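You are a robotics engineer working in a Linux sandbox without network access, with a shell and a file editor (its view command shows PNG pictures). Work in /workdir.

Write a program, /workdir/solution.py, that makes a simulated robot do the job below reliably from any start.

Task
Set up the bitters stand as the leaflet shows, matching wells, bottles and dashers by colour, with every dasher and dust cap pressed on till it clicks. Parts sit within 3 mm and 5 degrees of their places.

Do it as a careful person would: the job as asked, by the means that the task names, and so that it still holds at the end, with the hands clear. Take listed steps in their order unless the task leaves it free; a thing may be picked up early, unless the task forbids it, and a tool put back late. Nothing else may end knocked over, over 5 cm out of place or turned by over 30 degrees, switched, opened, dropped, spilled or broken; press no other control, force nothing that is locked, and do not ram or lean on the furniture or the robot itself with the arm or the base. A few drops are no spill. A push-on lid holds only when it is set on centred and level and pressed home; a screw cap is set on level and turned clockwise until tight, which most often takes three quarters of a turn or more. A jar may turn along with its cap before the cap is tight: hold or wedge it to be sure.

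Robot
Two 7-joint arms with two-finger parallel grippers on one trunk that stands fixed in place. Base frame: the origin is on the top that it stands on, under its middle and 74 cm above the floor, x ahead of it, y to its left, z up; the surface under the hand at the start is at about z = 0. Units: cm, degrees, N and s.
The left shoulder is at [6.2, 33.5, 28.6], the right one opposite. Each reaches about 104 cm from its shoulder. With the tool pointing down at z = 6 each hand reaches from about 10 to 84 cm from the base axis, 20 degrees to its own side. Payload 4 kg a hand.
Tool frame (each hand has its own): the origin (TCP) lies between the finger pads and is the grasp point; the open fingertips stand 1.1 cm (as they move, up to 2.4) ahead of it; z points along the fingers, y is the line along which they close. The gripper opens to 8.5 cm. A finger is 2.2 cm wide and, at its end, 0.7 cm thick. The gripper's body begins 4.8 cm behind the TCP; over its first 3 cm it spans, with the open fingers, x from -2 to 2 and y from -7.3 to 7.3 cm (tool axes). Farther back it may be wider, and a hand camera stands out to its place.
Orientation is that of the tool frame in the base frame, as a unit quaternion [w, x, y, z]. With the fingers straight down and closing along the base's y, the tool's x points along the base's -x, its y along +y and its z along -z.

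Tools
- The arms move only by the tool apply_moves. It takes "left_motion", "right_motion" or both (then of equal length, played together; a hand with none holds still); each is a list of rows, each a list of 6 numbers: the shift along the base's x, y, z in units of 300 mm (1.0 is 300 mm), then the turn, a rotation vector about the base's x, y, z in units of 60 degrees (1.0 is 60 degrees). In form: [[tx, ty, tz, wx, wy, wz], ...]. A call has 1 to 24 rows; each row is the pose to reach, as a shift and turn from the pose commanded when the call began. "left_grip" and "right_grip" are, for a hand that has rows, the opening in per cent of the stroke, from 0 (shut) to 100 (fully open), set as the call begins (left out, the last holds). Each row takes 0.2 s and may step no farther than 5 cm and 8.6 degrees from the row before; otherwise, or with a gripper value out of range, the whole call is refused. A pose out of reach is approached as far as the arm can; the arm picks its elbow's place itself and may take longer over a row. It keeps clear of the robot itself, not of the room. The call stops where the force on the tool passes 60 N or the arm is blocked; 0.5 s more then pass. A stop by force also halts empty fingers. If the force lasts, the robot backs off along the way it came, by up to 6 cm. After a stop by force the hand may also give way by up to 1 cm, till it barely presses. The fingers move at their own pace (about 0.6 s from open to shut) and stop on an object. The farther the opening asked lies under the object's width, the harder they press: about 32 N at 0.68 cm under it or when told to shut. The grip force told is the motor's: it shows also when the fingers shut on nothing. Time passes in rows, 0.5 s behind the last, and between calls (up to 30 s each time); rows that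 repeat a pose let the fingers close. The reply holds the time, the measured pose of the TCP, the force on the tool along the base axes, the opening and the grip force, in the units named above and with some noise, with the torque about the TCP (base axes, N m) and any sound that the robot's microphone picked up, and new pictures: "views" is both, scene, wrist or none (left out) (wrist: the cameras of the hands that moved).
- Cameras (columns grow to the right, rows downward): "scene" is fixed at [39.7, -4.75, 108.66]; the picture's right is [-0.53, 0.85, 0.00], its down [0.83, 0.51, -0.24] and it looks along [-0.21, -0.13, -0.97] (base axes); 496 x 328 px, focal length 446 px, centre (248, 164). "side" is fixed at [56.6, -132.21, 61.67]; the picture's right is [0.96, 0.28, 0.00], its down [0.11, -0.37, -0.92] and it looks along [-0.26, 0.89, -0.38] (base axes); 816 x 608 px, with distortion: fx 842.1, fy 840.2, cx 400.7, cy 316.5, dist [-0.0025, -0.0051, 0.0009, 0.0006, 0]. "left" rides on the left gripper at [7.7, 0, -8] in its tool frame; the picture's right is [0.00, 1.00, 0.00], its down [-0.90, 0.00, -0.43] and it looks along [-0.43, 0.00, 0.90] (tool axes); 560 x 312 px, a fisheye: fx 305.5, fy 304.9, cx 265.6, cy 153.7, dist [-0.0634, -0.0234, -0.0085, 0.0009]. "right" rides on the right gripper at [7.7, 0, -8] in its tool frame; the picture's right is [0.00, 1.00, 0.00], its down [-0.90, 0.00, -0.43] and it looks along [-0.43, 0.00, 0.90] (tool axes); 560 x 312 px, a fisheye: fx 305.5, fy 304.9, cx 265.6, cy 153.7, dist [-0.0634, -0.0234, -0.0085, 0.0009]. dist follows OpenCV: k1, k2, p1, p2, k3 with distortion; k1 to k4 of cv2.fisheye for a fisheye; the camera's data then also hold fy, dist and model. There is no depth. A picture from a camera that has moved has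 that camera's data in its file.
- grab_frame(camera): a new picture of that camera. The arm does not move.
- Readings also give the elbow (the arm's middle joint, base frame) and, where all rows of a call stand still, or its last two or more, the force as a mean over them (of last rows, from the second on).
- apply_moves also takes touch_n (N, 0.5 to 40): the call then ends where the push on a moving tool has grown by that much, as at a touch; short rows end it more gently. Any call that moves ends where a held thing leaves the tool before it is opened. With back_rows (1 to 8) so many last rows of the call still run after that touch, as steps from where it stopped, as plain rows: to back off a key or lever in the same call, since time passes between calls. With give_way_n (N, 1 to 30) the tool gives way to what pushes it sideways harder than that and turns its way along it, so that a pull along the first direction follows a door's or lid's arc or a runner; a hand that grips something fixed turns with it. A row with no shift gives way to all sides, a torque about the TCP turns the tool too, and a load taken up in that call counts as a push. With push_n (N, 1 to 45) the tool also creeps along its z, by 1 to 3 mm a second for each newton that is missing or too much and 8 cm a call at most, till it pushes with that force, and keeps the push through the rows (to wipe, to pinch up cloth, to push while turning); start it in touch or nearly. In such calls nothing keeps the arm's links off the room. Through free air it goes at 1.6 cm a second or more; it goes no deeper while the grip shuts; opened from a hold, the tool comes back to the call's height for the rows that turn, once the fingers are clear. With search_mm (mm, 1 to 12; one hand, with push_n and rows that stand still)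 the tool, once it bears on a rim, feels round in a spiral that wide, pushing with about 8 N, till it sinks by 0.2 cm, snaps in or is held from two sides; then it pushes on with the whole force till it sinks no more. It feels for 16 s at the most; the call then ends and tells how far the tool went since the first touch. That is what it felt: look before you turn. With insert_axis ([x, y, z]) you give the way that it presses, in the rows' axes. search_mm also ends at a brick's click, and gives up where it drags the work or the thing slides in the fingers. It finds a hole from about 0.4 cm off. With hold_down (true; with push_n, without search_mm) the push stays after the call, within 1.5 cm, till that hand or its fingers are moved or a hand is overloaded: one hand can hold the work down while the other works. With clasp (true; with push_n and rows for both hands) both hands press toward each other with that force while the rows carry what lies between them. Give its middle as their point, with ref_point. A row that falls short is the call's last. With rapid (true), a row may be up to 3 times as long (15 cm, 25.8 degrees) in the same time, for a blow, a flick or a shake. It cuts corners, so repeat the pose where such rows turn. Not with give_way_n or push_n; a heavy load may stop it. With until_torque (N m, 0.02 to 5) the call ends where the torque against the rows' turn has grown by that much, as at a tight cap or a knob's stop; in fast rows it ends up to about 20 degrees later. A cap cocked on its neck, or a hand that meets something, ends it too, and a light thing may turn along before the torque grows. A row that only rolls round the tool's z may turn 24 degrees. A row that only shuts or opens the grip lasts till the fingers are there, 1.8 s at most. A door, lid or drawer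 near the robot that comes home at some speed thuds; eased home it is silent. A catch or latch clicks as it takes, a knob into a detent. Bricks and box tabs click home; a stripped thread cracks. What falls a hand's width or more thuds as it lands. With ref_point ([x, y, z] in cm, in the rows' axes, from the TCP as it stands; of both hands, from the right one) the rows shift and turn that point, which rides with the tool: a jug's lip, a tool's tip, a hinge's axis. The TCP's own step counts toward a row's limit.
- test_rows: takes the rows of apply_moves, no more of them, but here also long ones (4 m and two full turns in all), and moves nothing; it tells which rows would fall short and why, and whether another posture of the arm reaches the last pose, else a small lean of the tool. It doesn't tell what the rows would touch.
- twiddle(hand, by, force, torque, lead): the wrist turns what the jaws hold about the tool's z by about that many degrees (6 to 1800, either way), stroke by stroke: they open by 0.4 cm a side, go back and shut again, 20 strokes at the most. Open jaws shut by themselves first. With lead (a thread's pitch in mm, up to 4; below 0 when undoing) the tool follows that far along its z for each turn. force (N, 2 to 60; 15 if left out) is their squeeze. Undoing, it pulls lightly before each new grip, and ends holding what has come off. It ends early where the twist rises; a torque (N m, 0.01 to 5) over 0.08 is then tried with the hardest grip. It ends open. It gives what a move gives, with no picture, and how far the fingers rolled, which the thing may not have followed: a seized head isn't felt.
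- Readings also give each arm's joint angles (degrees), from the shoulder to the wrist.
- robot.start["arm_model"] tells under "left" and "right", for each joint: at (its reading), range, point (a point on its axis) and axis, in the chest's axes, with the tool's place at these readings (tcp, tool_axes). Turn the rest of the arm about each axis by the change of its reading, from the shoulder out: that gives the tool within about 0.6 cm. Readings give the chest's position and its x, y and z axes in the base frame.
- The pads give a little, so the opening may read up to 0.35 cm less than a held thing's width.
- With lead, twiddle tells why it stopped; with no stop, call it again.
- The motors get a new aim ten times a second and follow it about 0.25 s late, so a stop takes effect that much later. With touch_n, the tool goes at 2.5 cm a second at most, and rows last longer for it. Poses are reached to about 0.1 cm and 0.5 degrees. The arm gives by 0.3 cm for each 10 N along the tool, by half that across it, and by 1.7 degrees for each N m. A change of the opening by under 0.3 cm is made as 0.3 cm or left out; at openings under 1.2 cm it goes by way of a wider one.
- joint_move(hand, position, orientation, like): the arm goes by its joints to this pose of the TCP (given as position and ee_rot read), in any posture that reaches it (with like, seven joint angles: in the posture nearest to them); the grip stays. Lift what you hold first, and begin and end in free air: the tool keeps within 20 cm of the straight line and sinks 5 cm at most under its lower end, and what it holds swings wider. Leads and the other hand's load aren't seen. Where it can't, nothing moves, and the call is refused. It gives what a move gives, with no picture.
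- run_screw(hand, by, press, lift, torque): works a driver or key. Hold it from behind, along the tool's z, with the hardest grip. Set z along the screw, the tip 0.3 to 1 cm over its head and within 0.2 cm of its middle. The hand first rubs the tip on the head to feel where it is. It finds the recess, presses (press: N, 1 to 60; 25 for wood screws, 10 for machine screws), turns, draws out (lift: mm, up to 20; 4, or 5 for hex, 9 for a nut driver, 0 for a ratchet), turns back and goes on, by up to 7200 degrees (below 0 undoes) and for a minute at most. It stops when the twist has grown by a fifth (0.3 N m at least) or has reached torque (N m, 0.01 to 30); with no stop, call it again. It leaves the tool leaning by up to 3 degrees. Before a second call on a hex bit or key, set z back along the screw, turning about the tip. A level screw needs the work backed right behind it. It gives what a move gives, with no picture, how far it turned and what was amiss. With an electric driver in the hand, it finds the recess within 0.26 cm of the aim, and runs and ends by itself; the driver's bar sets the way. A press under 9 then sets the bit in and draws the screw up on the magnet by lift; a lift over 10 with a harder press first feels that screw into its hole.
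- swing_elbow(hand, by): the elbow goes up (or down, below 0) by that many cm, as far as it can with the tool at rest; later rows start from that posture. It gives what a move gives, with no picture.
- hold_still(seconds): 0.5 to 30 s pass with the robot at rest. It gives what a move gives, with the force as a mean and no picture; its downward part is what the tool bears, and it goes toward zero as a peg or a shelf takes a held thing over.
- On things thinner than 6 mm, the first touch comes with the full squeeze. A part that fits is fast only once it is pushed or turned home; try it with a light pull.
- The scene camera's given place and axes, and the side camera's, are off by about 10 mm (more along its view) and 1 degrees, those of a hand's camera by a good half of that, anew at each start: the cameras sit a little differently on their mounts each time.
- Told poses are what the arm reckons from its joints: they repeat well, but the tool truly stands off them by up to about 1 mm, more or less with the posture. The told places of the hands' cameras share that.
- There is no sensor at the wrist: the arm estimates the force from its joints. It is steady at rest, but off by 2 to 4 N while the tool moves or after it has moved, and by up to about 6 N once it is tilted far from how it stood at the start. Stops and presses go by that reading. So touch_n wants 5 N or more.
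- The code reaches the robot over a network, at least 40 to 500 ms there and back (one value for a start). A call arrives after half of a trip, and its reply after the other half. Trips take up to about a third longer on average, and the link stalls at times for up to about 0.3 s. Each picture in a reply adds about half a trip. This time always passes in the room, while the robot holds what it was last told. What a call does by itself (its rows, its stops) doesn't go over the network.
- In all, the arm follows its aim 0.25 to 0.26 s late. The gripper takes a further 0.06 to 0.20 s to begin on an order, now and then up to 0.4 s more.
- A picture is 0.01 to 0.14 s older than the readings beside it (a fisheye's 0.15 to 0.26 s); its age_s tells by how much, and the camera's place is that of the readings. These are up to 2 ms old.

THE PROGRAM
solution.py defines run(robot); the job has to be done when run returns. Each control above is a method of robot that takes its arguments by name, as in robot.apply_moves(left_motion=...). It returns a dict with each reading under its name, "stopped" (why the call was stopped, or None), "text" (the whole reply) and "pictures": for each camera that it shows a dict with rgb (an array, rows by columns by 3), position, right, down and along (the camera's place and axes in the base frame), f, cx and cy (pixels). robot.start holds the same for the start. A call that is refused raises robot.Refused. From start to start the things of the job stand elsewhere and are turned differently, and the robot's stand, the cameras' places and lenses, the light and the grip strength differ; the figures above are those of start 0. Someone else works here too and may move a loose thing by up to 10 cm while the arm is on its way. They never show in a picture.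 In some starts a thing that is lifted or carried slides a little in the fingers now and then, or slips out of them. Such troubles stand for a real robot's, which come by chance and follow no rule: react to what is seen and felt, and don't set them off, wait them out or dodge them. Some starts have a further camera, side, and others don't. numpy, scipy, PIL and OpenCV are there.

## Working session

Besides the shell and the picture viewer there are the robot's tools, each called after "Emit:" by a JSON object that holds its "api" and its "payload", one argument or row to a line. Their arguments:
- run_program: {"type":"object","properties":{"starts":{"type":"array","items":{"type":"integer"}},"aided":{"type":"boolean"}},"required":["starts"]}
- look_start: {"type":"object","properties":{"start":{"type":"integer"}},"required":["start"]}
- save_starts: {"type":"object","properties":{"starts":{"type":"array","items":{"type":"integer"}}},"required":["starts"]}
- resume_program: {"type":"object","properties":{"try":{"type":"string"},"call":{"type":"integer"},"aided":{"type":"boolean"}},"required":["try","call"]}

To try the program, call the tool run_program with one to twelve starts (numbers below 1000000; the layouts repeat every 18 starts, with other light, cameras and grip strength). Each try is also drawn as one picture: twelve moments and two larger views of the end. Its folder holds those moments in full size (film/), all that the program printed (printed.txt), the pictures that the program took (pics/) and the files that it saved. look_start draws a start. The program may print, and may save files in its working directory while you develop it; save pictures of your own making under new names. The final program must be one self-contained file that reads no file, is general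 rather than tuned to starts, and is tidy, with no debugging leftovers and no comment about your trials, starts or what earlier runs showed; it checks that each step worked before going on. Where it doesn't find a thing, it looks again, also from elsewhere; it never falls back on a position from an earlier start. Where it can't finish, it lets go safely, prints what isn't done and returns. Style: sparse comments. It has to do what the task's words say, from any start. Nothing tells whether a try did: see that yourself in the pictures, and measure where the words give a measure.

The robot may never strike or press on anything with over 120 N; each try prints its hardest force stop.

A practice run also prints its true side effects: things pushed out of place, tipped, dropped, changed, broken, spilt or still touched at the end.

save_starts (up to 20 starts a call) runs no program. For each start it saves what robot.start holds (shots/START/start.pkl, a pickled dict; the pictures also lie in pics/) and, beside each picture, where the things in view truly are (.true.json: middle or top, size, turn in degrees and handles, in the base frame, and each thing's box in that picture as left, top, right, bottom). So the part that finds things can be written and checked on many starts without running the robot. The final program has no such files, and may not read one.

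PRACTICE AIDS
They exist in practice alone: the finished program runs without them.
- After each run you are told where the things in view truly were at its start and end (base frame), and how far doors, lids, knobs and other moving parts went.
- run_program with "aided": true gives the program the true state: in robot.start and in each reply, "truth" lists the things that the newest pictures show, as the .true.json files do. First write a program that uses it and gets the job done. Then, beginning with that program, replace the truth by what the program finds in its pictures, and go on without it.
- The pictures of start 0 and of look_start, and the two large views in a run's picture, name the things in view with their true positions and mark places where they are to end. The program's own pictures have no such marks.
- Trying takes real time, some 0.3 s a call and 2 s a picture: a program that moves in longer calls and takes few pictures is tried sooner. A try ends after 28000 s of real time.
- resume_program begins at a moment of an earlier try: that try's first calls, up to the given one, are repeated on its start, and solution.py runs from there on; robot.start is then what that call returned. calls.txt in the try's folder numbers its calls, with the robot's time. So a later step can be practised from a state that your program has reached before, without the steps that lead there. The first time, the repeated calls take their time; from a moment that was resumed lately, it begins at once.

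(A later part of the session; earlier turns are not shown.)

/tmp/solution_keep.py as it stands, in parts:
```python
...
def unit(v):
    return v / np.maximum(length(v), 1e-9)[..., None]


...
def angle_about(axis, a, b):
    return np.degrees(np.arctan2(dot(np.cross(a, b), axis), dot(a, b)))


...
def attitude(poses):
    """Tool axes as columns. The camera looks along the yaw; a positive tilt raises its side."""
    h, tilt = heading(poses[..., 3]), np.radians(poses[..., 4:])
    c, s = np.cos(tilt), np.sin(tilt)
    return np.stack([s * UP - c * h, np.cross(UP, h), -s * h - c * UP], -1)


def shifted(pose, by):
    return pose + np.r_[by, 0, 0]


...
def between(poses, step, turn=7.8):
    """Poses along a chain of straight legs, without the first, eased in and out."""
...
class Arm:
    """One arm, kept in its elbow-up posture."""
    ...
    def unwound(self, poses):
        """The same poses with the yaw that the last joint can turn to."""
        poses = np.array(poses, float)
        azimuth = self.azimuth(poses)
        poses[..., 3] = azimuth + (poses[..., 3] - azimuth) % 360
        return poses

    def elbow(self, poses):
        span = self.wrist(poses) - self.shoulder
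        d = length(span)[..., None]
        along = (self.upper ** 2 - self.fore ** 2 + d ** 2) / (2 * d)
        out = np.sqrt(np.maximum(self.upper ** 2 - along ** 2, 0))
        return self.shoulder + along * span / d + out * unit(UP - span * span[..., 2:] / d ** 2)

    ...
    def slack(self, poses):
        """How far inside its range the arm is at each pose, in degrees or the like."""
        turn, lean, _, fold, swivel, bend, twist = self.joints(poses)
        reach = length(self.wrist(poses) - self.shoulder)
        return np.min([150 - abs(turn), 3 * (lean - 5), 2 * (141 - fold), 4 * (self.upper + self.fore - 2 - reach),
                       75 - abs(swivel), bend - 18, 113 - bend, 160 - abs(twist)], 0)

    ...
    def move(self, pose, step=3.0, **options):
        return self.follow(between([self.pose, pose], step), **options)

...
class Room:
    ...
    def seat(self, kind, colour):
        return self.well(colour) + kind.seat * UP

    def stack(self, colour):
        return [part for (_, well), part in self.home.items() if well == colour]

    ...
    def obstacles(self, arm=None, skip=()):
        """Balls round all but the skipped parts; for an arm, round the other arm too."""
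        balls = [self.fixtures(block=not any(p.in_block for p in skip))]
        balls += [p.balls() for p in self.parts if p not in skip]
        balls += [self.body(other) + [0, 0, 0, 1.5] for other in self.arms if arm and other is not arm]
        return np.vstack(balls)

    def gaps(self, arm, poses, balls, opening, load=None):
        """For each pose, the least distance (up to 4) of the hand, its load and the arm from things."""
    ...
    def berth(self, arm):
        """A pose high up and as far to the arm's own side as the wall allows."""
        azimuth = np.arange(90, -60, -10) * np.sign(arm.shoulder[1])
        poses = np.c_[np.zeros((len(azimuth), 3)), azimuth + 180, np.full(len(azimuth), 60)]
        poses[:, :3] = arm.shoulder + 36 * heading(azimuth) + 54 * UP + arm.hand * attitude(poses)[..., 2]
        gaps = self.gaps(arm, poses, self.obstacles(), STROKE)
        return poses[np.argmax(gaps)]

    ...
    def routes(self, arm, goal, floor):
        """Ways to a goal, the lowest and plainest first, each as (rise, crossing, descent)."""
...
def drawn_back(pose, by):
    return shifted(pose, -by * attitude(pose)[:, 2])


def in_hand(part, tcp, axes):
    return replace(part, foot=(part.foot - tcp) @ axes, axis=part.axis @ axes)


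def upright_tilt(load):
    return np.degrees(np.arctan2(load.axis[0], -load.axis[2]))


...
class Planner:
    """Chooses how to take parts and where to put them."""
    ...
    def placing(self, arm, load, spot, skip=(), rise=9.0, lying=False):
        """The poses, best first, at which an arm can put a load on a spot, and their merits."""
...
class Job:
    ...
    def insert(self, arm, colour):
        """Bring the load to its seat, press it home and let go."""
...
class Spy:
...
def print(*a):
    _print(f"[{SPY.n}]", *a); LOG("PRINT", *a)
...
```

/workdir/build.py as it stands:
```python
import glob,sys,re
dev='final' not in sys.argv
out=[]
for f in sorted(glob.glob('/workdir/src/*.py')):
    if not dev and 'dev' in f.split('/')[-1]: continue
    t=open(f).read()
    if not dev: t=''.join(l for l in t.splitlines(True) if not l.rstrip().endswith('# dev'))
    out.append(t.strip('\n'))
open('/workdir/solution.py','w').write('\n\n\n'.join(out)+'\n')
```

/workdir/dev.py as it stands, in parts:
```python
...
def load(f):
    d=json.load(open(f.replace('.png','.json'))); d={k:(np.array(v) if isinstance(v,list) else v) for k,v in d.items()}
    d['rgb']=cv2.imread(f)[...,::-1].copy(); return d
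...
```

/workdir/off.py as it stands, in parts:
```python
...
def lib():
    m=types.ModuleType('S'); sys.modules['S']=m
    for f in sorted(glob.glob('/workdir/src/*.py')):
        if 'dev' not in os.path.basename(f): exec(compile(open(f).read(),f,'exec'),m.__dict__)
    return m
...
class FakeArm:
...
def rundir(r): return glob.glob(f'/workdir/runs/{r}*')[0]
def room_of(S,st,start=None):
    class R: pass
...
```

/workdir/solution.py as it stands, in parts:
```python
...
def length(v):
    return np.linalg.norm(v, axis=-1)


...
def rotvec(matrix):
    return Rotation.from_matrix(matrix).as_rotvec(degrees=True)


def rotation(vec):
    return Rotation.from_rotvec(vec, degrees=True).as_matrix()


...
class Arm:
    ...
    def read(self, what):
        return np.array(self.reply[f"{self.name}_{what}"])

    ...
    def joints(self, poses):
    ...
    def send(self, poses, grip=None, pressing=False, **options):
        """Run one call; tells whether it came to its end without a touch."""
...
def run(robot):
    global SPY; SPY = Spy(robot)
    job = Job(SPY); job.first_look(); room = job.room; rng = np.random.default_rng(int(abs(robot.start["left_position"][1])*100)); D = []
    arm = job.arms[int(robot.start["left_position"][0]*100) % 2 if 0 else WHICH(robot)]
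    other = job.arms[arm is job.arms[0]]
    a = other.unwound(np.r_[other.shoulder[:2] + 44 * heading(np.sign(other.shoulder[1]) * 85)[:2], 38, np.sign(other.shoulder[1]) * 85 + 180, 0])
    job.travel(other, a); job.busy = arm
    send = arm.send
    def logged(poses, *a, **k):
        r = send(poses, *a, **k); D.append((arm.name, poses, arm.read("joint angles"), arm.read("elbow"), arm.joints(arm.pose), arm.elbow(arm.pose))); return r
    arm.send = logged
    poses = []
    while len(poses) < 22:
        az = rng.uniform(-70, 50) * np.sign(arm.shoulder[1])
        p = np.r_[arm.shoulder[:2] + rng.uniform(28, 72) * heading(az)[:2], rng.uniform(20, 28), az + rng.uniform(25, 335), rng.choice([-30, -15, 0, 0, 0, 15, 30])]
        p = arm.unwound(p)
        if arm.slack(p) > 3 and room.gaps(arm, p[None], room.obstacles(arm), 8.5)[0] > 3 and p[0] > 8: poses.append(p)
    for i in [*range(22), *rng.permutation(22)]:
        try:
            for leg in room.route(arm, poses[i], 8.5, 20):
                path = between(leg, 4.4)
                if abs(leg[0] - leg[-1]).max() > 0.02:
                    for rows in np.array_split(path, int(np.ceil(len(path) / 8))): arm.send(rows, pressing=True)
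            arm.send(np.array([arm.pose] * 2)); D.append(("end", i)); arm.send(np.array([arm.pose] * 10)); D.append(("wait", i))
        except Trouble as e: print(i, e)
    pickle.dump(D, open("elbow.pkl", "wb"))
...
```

```bash
cd /workdir && cat > /tmp/a6.py <<'EOF'
import sys; sys.path.insert(0,'/workdir')
from off import *
S=lib()
for s in (2,3):
    D=pickle.load(open(f'runs/024_start{s}/elbow.pkl','rb')); R={}
    for a,b in zip(D,D[1:]):
        if b[0] in('end','wait'):
            name,poses,q,el,qc,ec=a; sh=np.array([6.2,33.5 if name=='left' else -33.5,28.6])
            p=poses[-1]; w=p[:3]-26*S.attitude(p)[:,2]; 
            ax=S.unit(np.cross(S.unit(el-ec),np.cross(S.unit(w-sh),S.unit(el-ec))))
            u=S.unit(w-sh); sw=S.angle_about(u,(ec-sh)-u*((ec-sh)@u),(el-sh)-u*((el-sh)@u))
            R.setdefault(b[1],[qc.round(),p[4]]).append(round(sw))
    print(name)
    for i,r in sorted(R.items(),key=lambda r:r[1][0][6]): print(r[0].astype(int),r[1],r[2:])
EOF
python3 /tmp/a6.py
```

```text
left
[  60   24    0   95    0   61 -151] 0.0 [-2, -2, 5, 5]
[  31    8    0  115    0   56 -143] 0.0 [0, 0, -4, -4]
[ -33   43    0   63  -12   63 -131] -15.0 [15, 15, 24, 24]
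[  -2   11    0  108   14   69 -127] 15.0 [3, 3, 10, 10]
[  21    9    0  105    0   66 -117] 0.0 [14, 14, 3, 3]
[  -6   29    0   79  -15   66 -111] -15.0 [33, 33, 15, 15]
[ 62  13   0 103   0  64 -70] 0.0 [16, 16, -1, -1]
[ 55  42   0  51   0  88 -61] 0.0 [15, 14, 32, 32]
[-19  13   0 113   0  54 -58] 0.0 [2, 2, 7, 7]
[ 21  22   0  87  -5  86 -17] -15.0 [-7, -7, 1, 1]
[ 15  16   0 109   0  55  -3] 0.0 [10, 10, 18, 18]
[ 1 23  0 88 15 72 74] -15.0 [-12, -12, 4, 4]
[ 44  16   0 119 -43  29  76] 30.0 [-18, -18, -37, -37]
[-8 20  0 95 17 64 91] -15.0 [-17, -17, -19, -19]
[-54  43   0  56 -26  96 120] 30.0 [2, 2, -82, -82]
[-28  16   0 101   0  63 123] 0.0 [-18, -18, 1, 1]
[ 47  46   0  64 -26  86 124] 30.0 [-18, -18, -32, -32]
[ -4  12   0 106   0  62 129] 0.0 [-6, -6, -23, -23]
[ 56  43   0  55   0  82 131] 0.0 [-39, -39, -16, -16]
[ 22  21   0  86   0  73 143] 0.0 [-2, -2, -35, -35]
[ -2   8   0 108   0  64 143] 0.0 [-2, -2, -1, -1]
[-31  55   0  36   0  89 150] 0.0 [-20, -20, -35, -35]
right
[  59    7    0  105    0   68 -146] 0.0 [-2, -2, 6, 6]
[  82   32    0   81   19   91 -143] 30.0 [-18, -18, -21, -21]
[  10   28    0   78    0   74 -128] 0.0 [-39, -39, -8, -8]
[  40   19    0  102    0   59 -126] 0.0 [-7, -7, 8, 8]
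[  28   26    0   86   27   83 -124] 30.0 [-24, -24, -25, -25]
[  69   19    0  102   30   72 -122] 30.0 [-35, -35, 0, 0]
[  84   30    0   92   35   61 -105] 30.0 [-33, -33, -13, -13]
[-34  34   0  78  32  69 -96] 30.0 [-44, -44, -16, -16]
[ 32  24   0  84   0  71 -64] 0.0 [-3, -3, -2, -2]
[ 27  25   0  81   0  74 -44] 0.0 [-15, -15, -1, -1]
[41 30  0 85  7 78 25] -15.0 [3, 3, 18, 18]
[19 25  0 85  7 84 28] -15.0 [2, 2, 4, 4]
[65 19  0 96  0 65 43] 0.0 [11, 11, 10, 10]
[-11  19   0 104  30  71  56] -30.0 [-3, -3, 7, 7]
[-12  26   0  88  15  71  69] -15.0 [2, 2, 3, 2]
[ 57  44   0  54 -29  73  77] 30.0 [24, 24, 36, 35]
[ 6 29  0 79 15 75 79] -15.0 [5, 5, 33, 33]
[-45  13   0 113 -19  51  88] 15.0 [0, 0, 10, 10]
[ 50  50   0  43 -15  91 105] 15.0 [14, 14, 27, 27]
[ 45  54   0  32   0  94 128] 0.0 [20, 20, 24, 24]
[-37  30   0  75   0  74 129] 0.0 [33, 33, 9, 9]
[ 19  41   0  71 -22  90 137] 30.0 [14, 14, 67, 67]
```

```bash
cd /workdir && cat > /tmp/a7.py <<'EOF'
import sys; sys.path.insert(0,'/workdir')
from off import *
S=lib()
st=pickle.load(open('shots/0/start.pkl','rb'))
def fk(m,q):
    R=np.eye(3); t=np.zeros(3); P=[];A=[]
    for p,a,d in zip(np.array(m['point']),np.array(m['axis']),q-np.array(m['at'])):
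        P.append(R@p+t); A.append(R@a); Q=S.rotation(A[-1]*d); t=Q@(t-P[-1])+P[-1]; R=Q@R
    return np.array(P)+[0,0,28.57],np.array(A),R@m['tcp']+t+[0,0,28.57],R@np.array(m['tool_axes']).T
for s in (2,3):
    D=[d for d in pickle.load(open(f'runs/024_start{s}/elbow.pkl','rb')) if len(d)>2]; m=pickle.load(open(f'shots/{s}/start.pkl','rb'))['arm_model'][D[0][0]]
    E=[]
    for a,b in zip(D,D[1:]):
        if abs(b[1][0]-b[1][-1]).max()<1: continue
        q=a[2].copy()
        for pose in b[1]:
            for _ in range(3):
                P,A,t,R=fk(m,q); J=np.vstack([np.cross(A,t-P).T*np.pi/180,A.T])
                q=q+np.linalg.pinv(J)@np.r_[pose[:3]-t,S.rotvec(S.attitude(pose)@R.T)]
        el=fk(m,q)[0][3]; E.append((S.length(el-b[3]),S.length((b[3]-b[5])-(a[3]-a[5])),abs(b[1][-1][3]-a[1][-1][3]),S.length(b[3]-b[5]),S.length(a[3]-a[5])))
    E=np.array(E); print(s,len(E),'pinv err',np.percentile(E[:,0],[50,90,100]),'drift per chunk',np.percentile(E[:,1],[50,90,100]),'from near canonical',np.percentile(E[E[:,4]<4,1],[50,90,100]),'off',np.percentile(E[:,3],[50,90,100]))
EOF
python3 /tmp/a7.py
python3 - <<'EOF'
s=open('/workdir/solution.py').read()
s=s.replace("for i in [*range(22), *rng.permutation(22)]:","for i in range(9):")
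s=s.replace('D.append(("end", i)); arm.send(np.array([arm.pose] * 10)); D.append(("wait", i))','''t=arm.reply["t"]; e=arm.read("elbow")-arm.elbow(arm.pose); tcp=arm.tcp
            arm.reply = SPY.swing_elbow(hand=arm.name, by=[30, float(0.3-e[2])][i % 2]); print(i, arm.joints(arm.pose)[1].round(), e, arm.read("elbow")-arm.elbow(arm.pose), arm.tcp-tcp, round(arm.reply["t"]-t,1), arm.reply["stopped"], [l for l in arm.reply["text"].splitlines() if "elbow" in l and "_elbow" not in l])''')
open('/workdir/solution.py','w').write(s)
EOF
```

```text
2 126 pinv err [0.17 0.5  8.64] drift per chunk [ 2.7   5.94 20.13] from near canonical [1.89 3.5  8.59] off [ 4.13 11.59 36.79]
3 131 pinv err [0.19 1.46 9.54] drift per chunk [ 2.76  7.66 20.06] from near canonical [ 2.03  3.91 10.22] off [ 4.75 15.49 26.52]
```

Emit:
{"api": "run_program", "payload": {
  "starts": [2]
}}

```text
start 2: the program ran to its end; ended at 133 s after 77 calls; force stops 0; side effects: none; picture: runs/025_start2/film.png
truly, at the start (base frame, cm): bitters stand middle [39.9, -2.1, 2.1], turned 90.0 degrees; red bitters bottle middle [28.3, 5.6, 6.8], turned 19.0 degrees; green bitters bottle middle [36.5, 23.6, 6.8], turned -39.0 degrees; yellow bitters bottle middle [14.8, 20.4, 6.8], turned 63.0 degrees; purple bitters bottle middle [24.5, 15.8, 6.8], turned 35.0 degrees; red dasher middle [8.7, -20.8, 3.0], turned 108.0 degrees; dust cap middle [27.3, -16.0, 1.1], turned 77.0 degrees; green dasher middle [25.3, -7.5, 3.0], turned 15.0 degrees; dust cap middle [42.8, -31.2, 1.1], turned 54.0 degrees; yellow dasher middle [15.6, -32.7, 3.0], turned -167.0 degrees; dust cap middle [41.0, -20.5, 1.1], turned 104.0 degrees; purple dasher middle [16.2, -13.3, 3.0], turned 33.0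 degrees; dust cap middle [33.3, -29.2, 1.1], turned -86.0 degrees; leaflet middle [58.6, -5.5, 13.3], turned -85.0 degrees; nozzle middle [36.3, -58.6, 2.5], turned 172.0 degrees; nozzle rest middle [36.3, -59.5, 0.7], turned -90.0 degrees
truly, at the end (base frame, cm): bitters stand middle [39.9, -2.1, 2.1], turned 90.0 degrees; red bitters bottle middle [28.3, 5.6, 6.8], turned 19.0 degrees; green bitters bottle middle [36.5, 23.6, 6.8], turned -39.0 degrees; yellow bitters bottle middle [14.8, 20.4, 6.8], turned 63.0 degrees; purple bitters bottle middle [24.5, 15.8, 6.8], turned 35.0 degrees; red dasher middle [8.7, -20.8, 3.0], turned 108.0 degrees; dust cap middle [27.3, -16.0, 1.1], turned 77.0 degrees; green dasher middle [25.3, -7.5, 3.0], turned 15.0 degrees; dust cap middle [42.8, -31.2, 1.1], turned 54.0 degrees; yellow dasher middle [15.6, -32.7, 3.0], turned -167.0 degrees; dust cap middle [41.0, -20.5, 1.1], turned 104.0 degrees; purple dasher middle [16.2, -13.3, 3.0], turned 33.0 degrees; dust cap middle [33.3, -29.2, 1.1], turned -86.0 degrees; yellow button middle [21.8, -65.0, 0.9], turned -90.0 degrees; red button middle [21.8, -59.5, 0.9], turned -90.0 degrees; green button middle [27.6, -65.0, 0.9], turned -90.0 degrees
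[29] 0 21.0 [ 0.33  0.78 -0.03] [ 0.33  0.78 -0.03] [0. 0. 0.] 1.1 None []
[37] 1 29.0 [  3.58 -13.19  -3.96] [ 0.41 -2.93 -0.27] [0.01 0.   0.02] 2.5 None []
[43] 2 16.0 [ 0.73  2.27 -0.08] [ 0.73  2.27 -0.08] [0. 0. 0.] 1.1 None []
[48] 3 9.0 [-0.03 -0.07  0.02] [-0.03 -0.07  0.02] [0. 0. 0.] 1.1 None []
[54] 4 43.0 [-5.77  5.37 -2.41] [-3.08  2.57 -0.91] [ 0.01 -0.04  0.  ] 1.6 None []
[60] 5 46.0 [ 8.65  6.69 -3.17] [1.97 1.81 0.01] [-0.05  0.02  0.  ] 2.1 None []
[65] 6 8.0 [ 0.07 -0.82  0.03] [ 0.07 -0.82  0.03] [0.   0.   0.01] 1.0 None []
[71] 7 42.0 [-5.21 -4.54 -1.16] [-3.32 -2.63 -0.27] [ 0.02  0.03 -0.01] 1.6 None []
[77] 8 12.0 [-0.18  3.64 -0.28] [-0.18  3.64 -0.28] [0. 0. 0.] 1.0 None []
```

```bash
cd /workdir
cat >> off.py <<'EOF'
def setpose(S,arm,pose):
    from scipy.spatial.transform import Rotation as R
    arm.pose=arm.unwound(pose); arm.reply=dict(arm.reply); arm.reply[arm.name+'_position']=arm.pose[:3]; arm.reply[arm.name+'_elbow']=arm.elbow(arm.pose)
    arm.reply[arm.name+'_ee_rot']=np.roll(R.from_matrix(S.attitude(arm.pose)).as_quat(),1); arm.can_follow=lambda p:True
def state_before(r,n):
    f=[f for f in sorted(glob.glob(rundir(r)+'/state_*.pkl')) if int(f[-8:-4])<=n][-1]; return pickle.load(open(f,'rb'))
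EOF
cat > /tmp/a8.py <<'EOF'
import sys; sys.path.insert(0,'/workdir')
from off import *
S=lib()
for s,n,who,pose,name,spot in [(42,291,0,[9.4,-.6,3.4,180,-30],'purple dasher',None),(49,156,1,[15.4,28,13.6,135,-15],'yellow bottle',None),(51,192,1,[7.6,23.3,13.6,120,-15],'yellow bottle',None),(43,352,1,[18.2,4.8,2.8,255.1,-30],'yellow dasher',[18,4,0])]:
    room,arms=room_of(S,state_before(f'022_start{s}',n)); arm=arms[who]; setpose(S,arms[1-who],room.berth(arms[1-who])); setpose(S,arm,pose)
    part=[p for p in room.parts if str(p)==name][0]; arm.load=S.in_hand(part,arm.tcp,arm.axes); room.parts.remove(part); setpose(S,arm,S.shifted(arm.pose,2.5*S.UP))
    pl=S.Planner(room)
    poses=pl.placing(arm,arm.load,np.array(spot,float))[0] if spot else pl.placing(arm,arm.load,room.seat(part.kind,part.colour),room.stack(part.colour))[0]
    if not len(poses): print(s,'no placing',S.upright_tilt(arm.load)); continue
    goal=S.shifted(poses[0],(3 if spot else part.kind.entry+5.5)*S.UP); balls=room.obstacles(arm); print(s,len(poses),arm.pose,goal,room.gaps(arm,np.array([arm.pose,goal]),balls,part.kind.width,arm.load))
    for legs in list(room.routes(arm,goal,0))[:12:3]:
        paths=[S.between(l,1.5) for l in legs]
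        print('  ',legs[0][1],[(float(arm.slack(p).min().round(1)),float(room.gaps(arm,p,balls,part.kind.width,arm.load).min().round(1))) for p in paths])
EOF
python3 /tmp/a8.py
```

```text
42 20 [  9.4  -0.6   5.9 180.  -30. ] [ 37.61  -1.32  23.6  180.   -30.  ] [0.69 4.  ]
   [  9.4  -0.6  23.6 180.  -30. ] [(28.9, -0.5), (15.1, 4.0), (15.1, 4.0)]
   [  9.4  -0.6  25.5 180.  -30. ] [(28.8, -0.5), (12.3, 4.0), (13.7, 4.0)]
   [  9.4  -0.6  30.5 180.  -30. ] [(26.5, -0.5), (4.7, 4.0), (5.4, 4.0)]
   [  9.4  -0.6  33.  180.  -30. ] [(22.9, -0.5), (0.6, 4.0), (1.3, 4.0)]
49 23 [ 15.4  28.   16.1 135.  -15. ] [ 40.9    0.13  23.28 135.   -15.  ] [0.2  2.53]
   [ 15.4   28.    23.28 135.   -15.  ] [(34.6, -0.5), (35.5, 0.7), (42.2, 2.5)]
   [ 15.4  28.   25.5 135.  -15. ] [(31.0, -0.5), (31.4, -0.7), (40.5, 2.5)]
   [ 15.4  28.   30.5 135.  -15. ] [(22.0, -0.5), (22.9, 1.2), (31.5, 2.5)]
   [ 15.4  28.   33.  135.  -15. ] [(17.0, -0.5), (17.4, 1.0), (27.4, 2.5)]
51 22 [  7.6  23.3  16.1 120.  -15. ] [ 39.61  -9.79  23.28 120.   -15.  ] [-0.48  2.52]
   [  7.6   23.3   23.28 120.   -15.  ] [(21.4, -1.2), (22.0, -1.1), (41.8, 2.5)]
   [  7.6  23.3  25.5 120.  -15. ] [(20.6, -1.2), (21.3, -3.7), (39.6, 2.5)]
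   [  7.6  23.3  30.5 120.  -15. ] [(19.1, -1.2), (19.6, 0.9), (31.0, 2.5)]
   [  7.6  23.3  33.  120.  -15. ] [(18.3, -1.2), (18.9, 0.3), (28.4, 2.5)]
43 1 [ 18.2   4.8   5.3 255.1 -30. ] [ 16.96   5.02   5.81 135.    60.  ] [3.97 0.51]
   [ 18.2    4.8    5.81 255.1  -30.  ] [(38.4, 4.0), (1.3, -0.4), (1.3, 0.5)]
   [ 18.2   4.8   7.5 255.1 -30. ] [(36.4, 4.0), (2.0, -4.0), (1.3, 0.1)]
   [ 18.2   4.8  12.5 255.1 -30. ] [(30.2, 4.0), (4.3, -1.4), (1.3, -1.4)]
   [ 18.2   4.8  15.  255.1 -30. ] [(26.9, 4.0), (5.7, -3.3), (1.3, -1.4)]
```

```bash
cd /workdir && cat > /tmp/a9.py <<'EOF'
import re,glob,sys,numpy as np
for d in sorted(glob.glob(f'/workdir/runs/{sys.argv[1]}_*')):
    cur=None
    for l in open(d+'/log.txt'):
        l=re.sub(r' +',' ',l.strip()).replace('[ ','[')
        if ' pick ' in l: cur=l[l.index('pick')+5:][:60]
        m=re.match(r'\[(\d+).*?\] load \[(.*?)\] (\S+) (\S+)',l)
        if m:
            v=np.array(m[2].split(),float)
            if abs(v).max()>0.13 or abs(float(m[3]))>1.2 or float(m[4])<0.45: print(d[-2:],m[1],cur,'| load',v,m[3],m[4])
        m=re.match(r'\[(\d+).*?\] feel \[(.*?)\] dz (\S+)',l)
        if m and (abs(float(m[3]))>0.22): print(d[-2:],m[1],cur,'| feel',m[2],m[3])
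EOF
python3 /tmp/a9.py 022 | cut -c1-150
```

```text
38 230 green dasher right [25.6 -7.1 3.6 225. -15. ] 4.82 10.3 | feel 0. 0. 1.38
38 233 green dasher right [25.6 -7.1 3.6 225. -15. ] 4.82 10.3 | feel -0.09 -0.09 1.4
40 120 red bottle left [18.1 7.3 13.6 270. 0. ] 4.57 10.4 | load [-0.14 -0.02 -0.03] 0.9 0.75
40 169 green bottle right [23. 21.4 13.6 105. 0. ] 4.57 10.1 | load [-0.14  0.04 -0.07] 0.4 0.71
40 402 black dust cap right [42.5 -32.8 3.3 210. 0. ] 3.48000000000 | load [-0. -0. -0.] 0.0 0.0
40 404 black dust cap right [42.5 -32.8 3.3 210. 0. ] 3.48000000000 | load [0. 0. 0.] 0.0 0.0
40 407 black dust cap right [42.5 -32.8 3.3 210. 0. ] 3.48000000000 | feel 0. 0. 0.34
42 252 green dasher right [29.3 -3.2 3.6 150. 0. ] 4.82 10.1 | feel 0. 0. 1.31
43 266 red dasher left [22.4 -19.9 4.6 165. 0. ] 4.82 11.1 | feel 0. 0. 1.36
43 316 green dasher left [16. -8.5 3.7 195. 0. ] 4.82 11.1 | feel 0. 0. 1.37
48 362 red dasher right [22. 4. 3.6 150. 0. ] 4.82 11.0 | feel 0. 0. 1.39
48 435 green dasher right [22. 3.9 3.6 150. 0. ] 4.82 11.0 | feel 0. 0. 1.41
49 145 red bottle right [24.7 28.3 13.7 105. 0. ] 4.57 10.0 | load [-0.15 -0.01  0.03] 0.8 0.76
49 351 yellow dasher right [23.5 -34.9 3.4 150. -30. ] 4.82 9.6 | load [-0.04 -0.03 -0.04] 0.1 0.43
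49 354 yellow dasher right [23.5 -34.9 3.4 150. -30. ] 4.82 9.6 | feel 0. 0. 0.25
50 192 purple dasher right [16.1 -9.2 4.8 225. -15. ] 4.82 10.2 | feel 0. 0. 1.48
53 164 green bottle left [11.3 5.2 13.6 225. 0. ] 4.57 10.4 | feel 0. 0. 0.23
53 185 yellow dasher left [68.2 -9. 4.8 150. 15. ] 4.82 10.3 | feel 0. 0. 1.48
53 188 yellow dasher left [68.2 -9. 4.8 150. 15. ] 4.82 10.3 | feel -0.11 0.06 1.48
53 191 yellow dasher left [68.2 -9. 4.8 150. 15. ] 4.82 10.3 | feel -0.11 -0.07 1.5
53 194 yellow dasher left [68.2 -9. 4.8 150. 15. ] 4.82 10.3 | feel -0. -0.13 1.5
53 197 yellow dasher left [68.2 -9. 4.8 150. 15. ] 4.82 10.3 | feel 0.11 -0.07 1.47
53 200 yellow dasher left [68.2 -9. 4.8 150. 15. ] 4.82 10.3 | feel 0.11 0.06 1.49
53 203 yellow dasher left [68.2 -9. 4.8 150. 15. ] 4.82 10.3 | feel 0. 0.13 1.49
53 206 yellow dasher left [68.2 -9. 4.8 150. 15. ] 4.82 10.3 | feel -0.23 0.13 1.49
53 209 yellow dasher left [68.2 -9. 4.8 150. 15. ] 4.82 10.3 | feel -0.26 0.  1.48
53 212 yellow dasher left [68.2 -9. 4.8 150. 15. ] 4.82 10.3 | feel -0.23 -0.13 1.5
53 215 yellow dasher left [68.2 -9. 4.8 150. 15. ] 4.82 10.3 | feel -0.13 -0.23 1.48
53 218 yellow dasher left [68.2 -9. 4.8 150. 15. ] 4.82 10.3 | feel -0. -0.26 1.49
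53 221 yellow dasher left [68.2 -9. 4.8 150. 15. ] 4.82 10.3 | feel 0.13 -0.23 1.5
53 224 yellow dasher left [68.2 -9. 4.8 150. 15. ] 4.82 10.3 | feel 0.23 -0.13 1.5
53 227 yellow dasher left [68.2 -9. 4.8 150. 15. ] 4.82 10.3 | feel 0.26 -0.  1.48
53 230 yellow dasher left [68.2 -9. 4.8 150. 15. ] 4.82 10.3 | feel 0.23 0.13 1.48
53 233 yellow dasher left [68.2 -9. 4.8 150. 15. ] 4.82 10.3 | feel 0.13 0.23 1.47
53 236 yellow dasher left [68.2 -9. 4.8 150. 15. ] 4.82 10.3 | feel 0. 0.26 1.5
53 239 yellow dasher left [68.2 -9. 4.8 150. 15. ] 4.82 10.3 | feel -0.13 0.23 1.48
53 243 yellow dasher left [68.2 -9. 4.8 150. 15. ] 4.82 10.3 | feel -0.34 0.2  0.24
53 339 red dasher left [37.9 -10. 3.6 195. 0. ] 4.82 11.1 | feel 0. 0. 1.37
53 409 green dasher left [38.2 -10.2 2.8 15.1 -30. ] 4.82 6.6 | load [-0.06  0.06 -0.06] 0.4 0.38
```

```bash
cd /workdir && sed -n '299,306p' runs/022_start38/calls.txt; cat > solution.py <<'EOF'
def run(robot):
    print("\n".join(l for l in robot.start['text'].splitlines() if not l.startswith(("chest", "right_c", "right_w", "right_g", "right_o"))))
EOF
```

```text
299 536.7 s apply_moves
300 540.1 s apply_moves
301 540.3 s grab_frame
302 542.3 s apply_moves
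303 544.5 s apply_moves
304 545.7 s hold_still
305 547.7 s apply_moves
```

Emit:
{"api": "resume_program", "payload": {
  "try": "runs/022_start38",
  "call": 305
}}

```text
start 38: the program ran to its end; ended at 548 s after 0 calls; force stops 0; side effects: none; picture: runs/026_start38/film.png
truly, at the start (base frame, cm): bitters stand middle [39.9, -2.1, 2.1], turned 90.0 degrees; red bitters bottle middle [28.3, 5.6, 6.8], turned 19.0 degrees; green bitters bottle middle [36.5, 23.6, 6.8], turned -39.0 degrees; yellow bitters bottle middle [14.8, 20.4, 6.8], turned 63.0 degrees; purple bitters bottle middle [24.5, 15.8, 6.8], turned 35.0 degrees; red dasher middle [8.7, -20.8, 3.0], turned 108.0 degrees; dust cap middle [27.3, -16.0, 1.1], turned 77.0 degrees; green dasher middle [25.3, -7.5, 3.0], turned 15.0 degrees; dust cap middle [42.8, -31.2, 1.1], turned 54.0 degrees; yellow dasher middle [15.6, -32.7, 3.0], turned -167.0 degrees; dust cap middle [41.0, -20.5, 1.1], turned 104.0 degrees; purple dasher middle [16.2, -13.3, 3.0], turned 33.0 degrees; dust cap middle [33.3, -29.2, 1.1], turned -86.0 degrees; leaflet middle [58.6, -5.5, 13.3], turned -85.0 degrees; drying block middle [22.3, -27.0, 1.0], turned -90.0 degrees; nozzle middle [36.3, -58.6, 2.5], turned 172.0 degrees
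truly, at the end (base frame, cm): bitters stand middle [39.9, -2.1, 2.1], turned 90.0 degrees; red bitters bottle middle [39.7, -13.2, 8.0], turned 18.0 degrees; green bitters bottle middle [39.8, -5.7, 8.0], turned -39.0 degrees; yellow bitters bottle middle [40.0, 1.5, 8.0], turned 63.0 degrees; purple bitters bottle middle [39.9, 9.0, 8.0], turned 35.0 degrees; red dasher middle [39.7, -13.2, 16.3], turned 108.0 degrees; dust cap middle [27.3, -16.0, 1.1], turned 77.0 degrees; green dasher middle [39.8, -5.7, 16.3], turned 13.0 degrees; dust cap middle [42.8, -31.2, 1.1], turned 54.0 degrees; yellow dasher middle [15.3, -33.1, 3.0], turned -166.0 degrees; dust cap middle [41.0, -20.5, 1.1], turned 104.0 degrees; purple dasher middle [39.9, 9.0, 16.3], turned 34.0 degrees; dust cap middle [33.3, -29.2, 1.1], turned -86.0 degrees; drying block middle [22.3, -27.0, 1.0], turned -90.0 degrees; white button middle [21.8, -54.0, 0.9], turned -90.0 degrees; blue button middle [27.6, -54.0, 0.9], turned -90.0 degrees
t: 547.7
left_position: [17.74, -32.71, 9.6]
left_ee_rot: [-0.003, 0.992, 0.001, -0.13]
left_contact_force: [-0.5, -1.4, -0.5]
left_wrist_torque: [0.16, 0.06, -0.18]
left_opening: 4.84
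left_gripper_force: 0.1
left_joint angles: [77.7, 65.1, 15.7, 38.1, -28.2, 84.3, -65.9]
left_elbow: [14.7, -4.21, 46.2]
right_position: [6.5, -95.5, 67.12]
right_ee_rot: [-0.353, -0.612, 0.613, -0.354]
right_joint angles: [-95.4, 9.7, -8.0, 56.9, 3.4, 53.5, -2.2]
right_elbow: [4.81, -39.9, 70.13]
left joints allow a turn about the tool's z of: [150.0, -110.0]
```

```bash
cd /workdir && python3 build.py && cat >> solution.py <<'EOF'

def run(robot):
    global SPY; SPY = Spy(robot)
    st = pickle.load(open(sorted(glob.glob("/workdir/runs/022_start38/state_*.pkl"))[-1], "rb"))
    SPY.start = dict(robot.start, arm_model=st["model"])
    arm = Arm(SPY, "left"); print(arm.pose, arm.tcp, arm.read("ee_rot"), arm.read("contact_force"))
    goal = drawn_back(arm.pose, 5)
    try: arm.move(goal, 1.5)
    except Trouble as e: print(e)
    print(goal, arm.tcp, rotvec(arm.axes @ attitude(goal).T))
EOF
```

```text
(no output)
```

Emit:
{"api": "resume_program", "payload": {
  "try": "runs/022_start38",
  "call": 304
}}

```text
start 38: the program ran to its end; ended at 548 s after 1 calls; force stops 0; side effects: none; picture: runs/027_start38/film.png
truly, at the start (base frame, cm): bitters stand middle [39.9, -2.1, 2.1], turned 90.0 degrees; red bitters bottle middle [28.3, 5.6, 6.8], turned 19.0 degrees; green bitters bottle middle [36.5, 23.6, 6.8], turned -39.0 degrees; yellow bitters bottle middle [14.8, 20.4, 6.8], turned 63.0 degrees; purple bitters bottle middle [24.5, 15.8, 6.8], turned 35.0 degrees; red dasher middle [8.7, -20.8, 3.0], turned 108.0 degrees; dust cap middle [27.3, -16.0, 1.1], turned 77.0 degrees; green dasher middle [25.3, -7.5, 3.0], turned 15.0 degrees; dust cap middle [42.8, -31.2, 1.1], turned 54.0 degrees; yellow dasher middle [15.6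, -32.7, 3.0], turned -167.0 degrees; dust cap middle [41.0, -20.5, 1.1], turned 104.0 degrees; purple dasher middle [16.2, -13.3, 3.0], turned 33.0 degrees; dust cap middle [33.3, -29.2, 1.1], turned -86.0 degrees; leaflet middle [58.6, -5.5, 13.3], turned -85.0 degrees; drying block middle [22.3, -27.0, 1.0], turned -90.0 degrees; nozzle middle [36.3, -58.6, 2.5], turned 172.0 degrees
truly, at the end (base frame, cm): bitters stand middle [39.9, -2.1, 2.1], turned 90.0 degrees; red bitters bottle middle [39.7, -13.2, 8.0], turned 18.0 degrees; green bitters bottle middle [39.8, -5.7, 8.0], turned -39.0 degrees; yellow bitters bottle middle [40.0, 1.5, 8.0], turned 63.0 degrees; purple bitters bottle middle [39.9, 9.0, 8.0], turned 35.0 degrees; red dasher middle [39.7, -13.2, 16.3], turned 108.0 degrees; dust cap middle [27.3, -16.0, 1.1], turned 77.0 degrees; green dasher middle [39.8, -5.7, 16.3], turned 13.0 degrees; dust cap middle [42.8, -31.2, 1.1], turned 54.0 degrees; yellow dasher middle [15.3, -33.1, 3.0], turned -166.0 degrees; dust cap middle [41.0, -20.5, 1.1], turned 104.0 degrees; purple dasher middle [39.9, 9.0, 16.3], turned 34.0 degrees; dust cap middle [33.3, -29.2, 1.1], turned -86.0 degrees; drying block middle [22.3, -27.0, 1.0], turned -90.0 degrees; white button middle [21.8, -54.0, 0.9], turned -90.0 degrees; blue button middle [27.6, -54.0, 0.9], turned -90.0 degrees
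[0] [ 16.51 -32.99   5.61 180.05 -15.06] [ 16.51 -32.99   5.61] [ 0.    0.99  0.   -0.13] [-0.6  1.  -0.6]
[1] the left arm did not get there: None
[1] [ 17.81 -32.99  10.44 180.05 -15.06] [ 17.75 -32.72   9.62] [ 0.36 -0.13  0.02]
```

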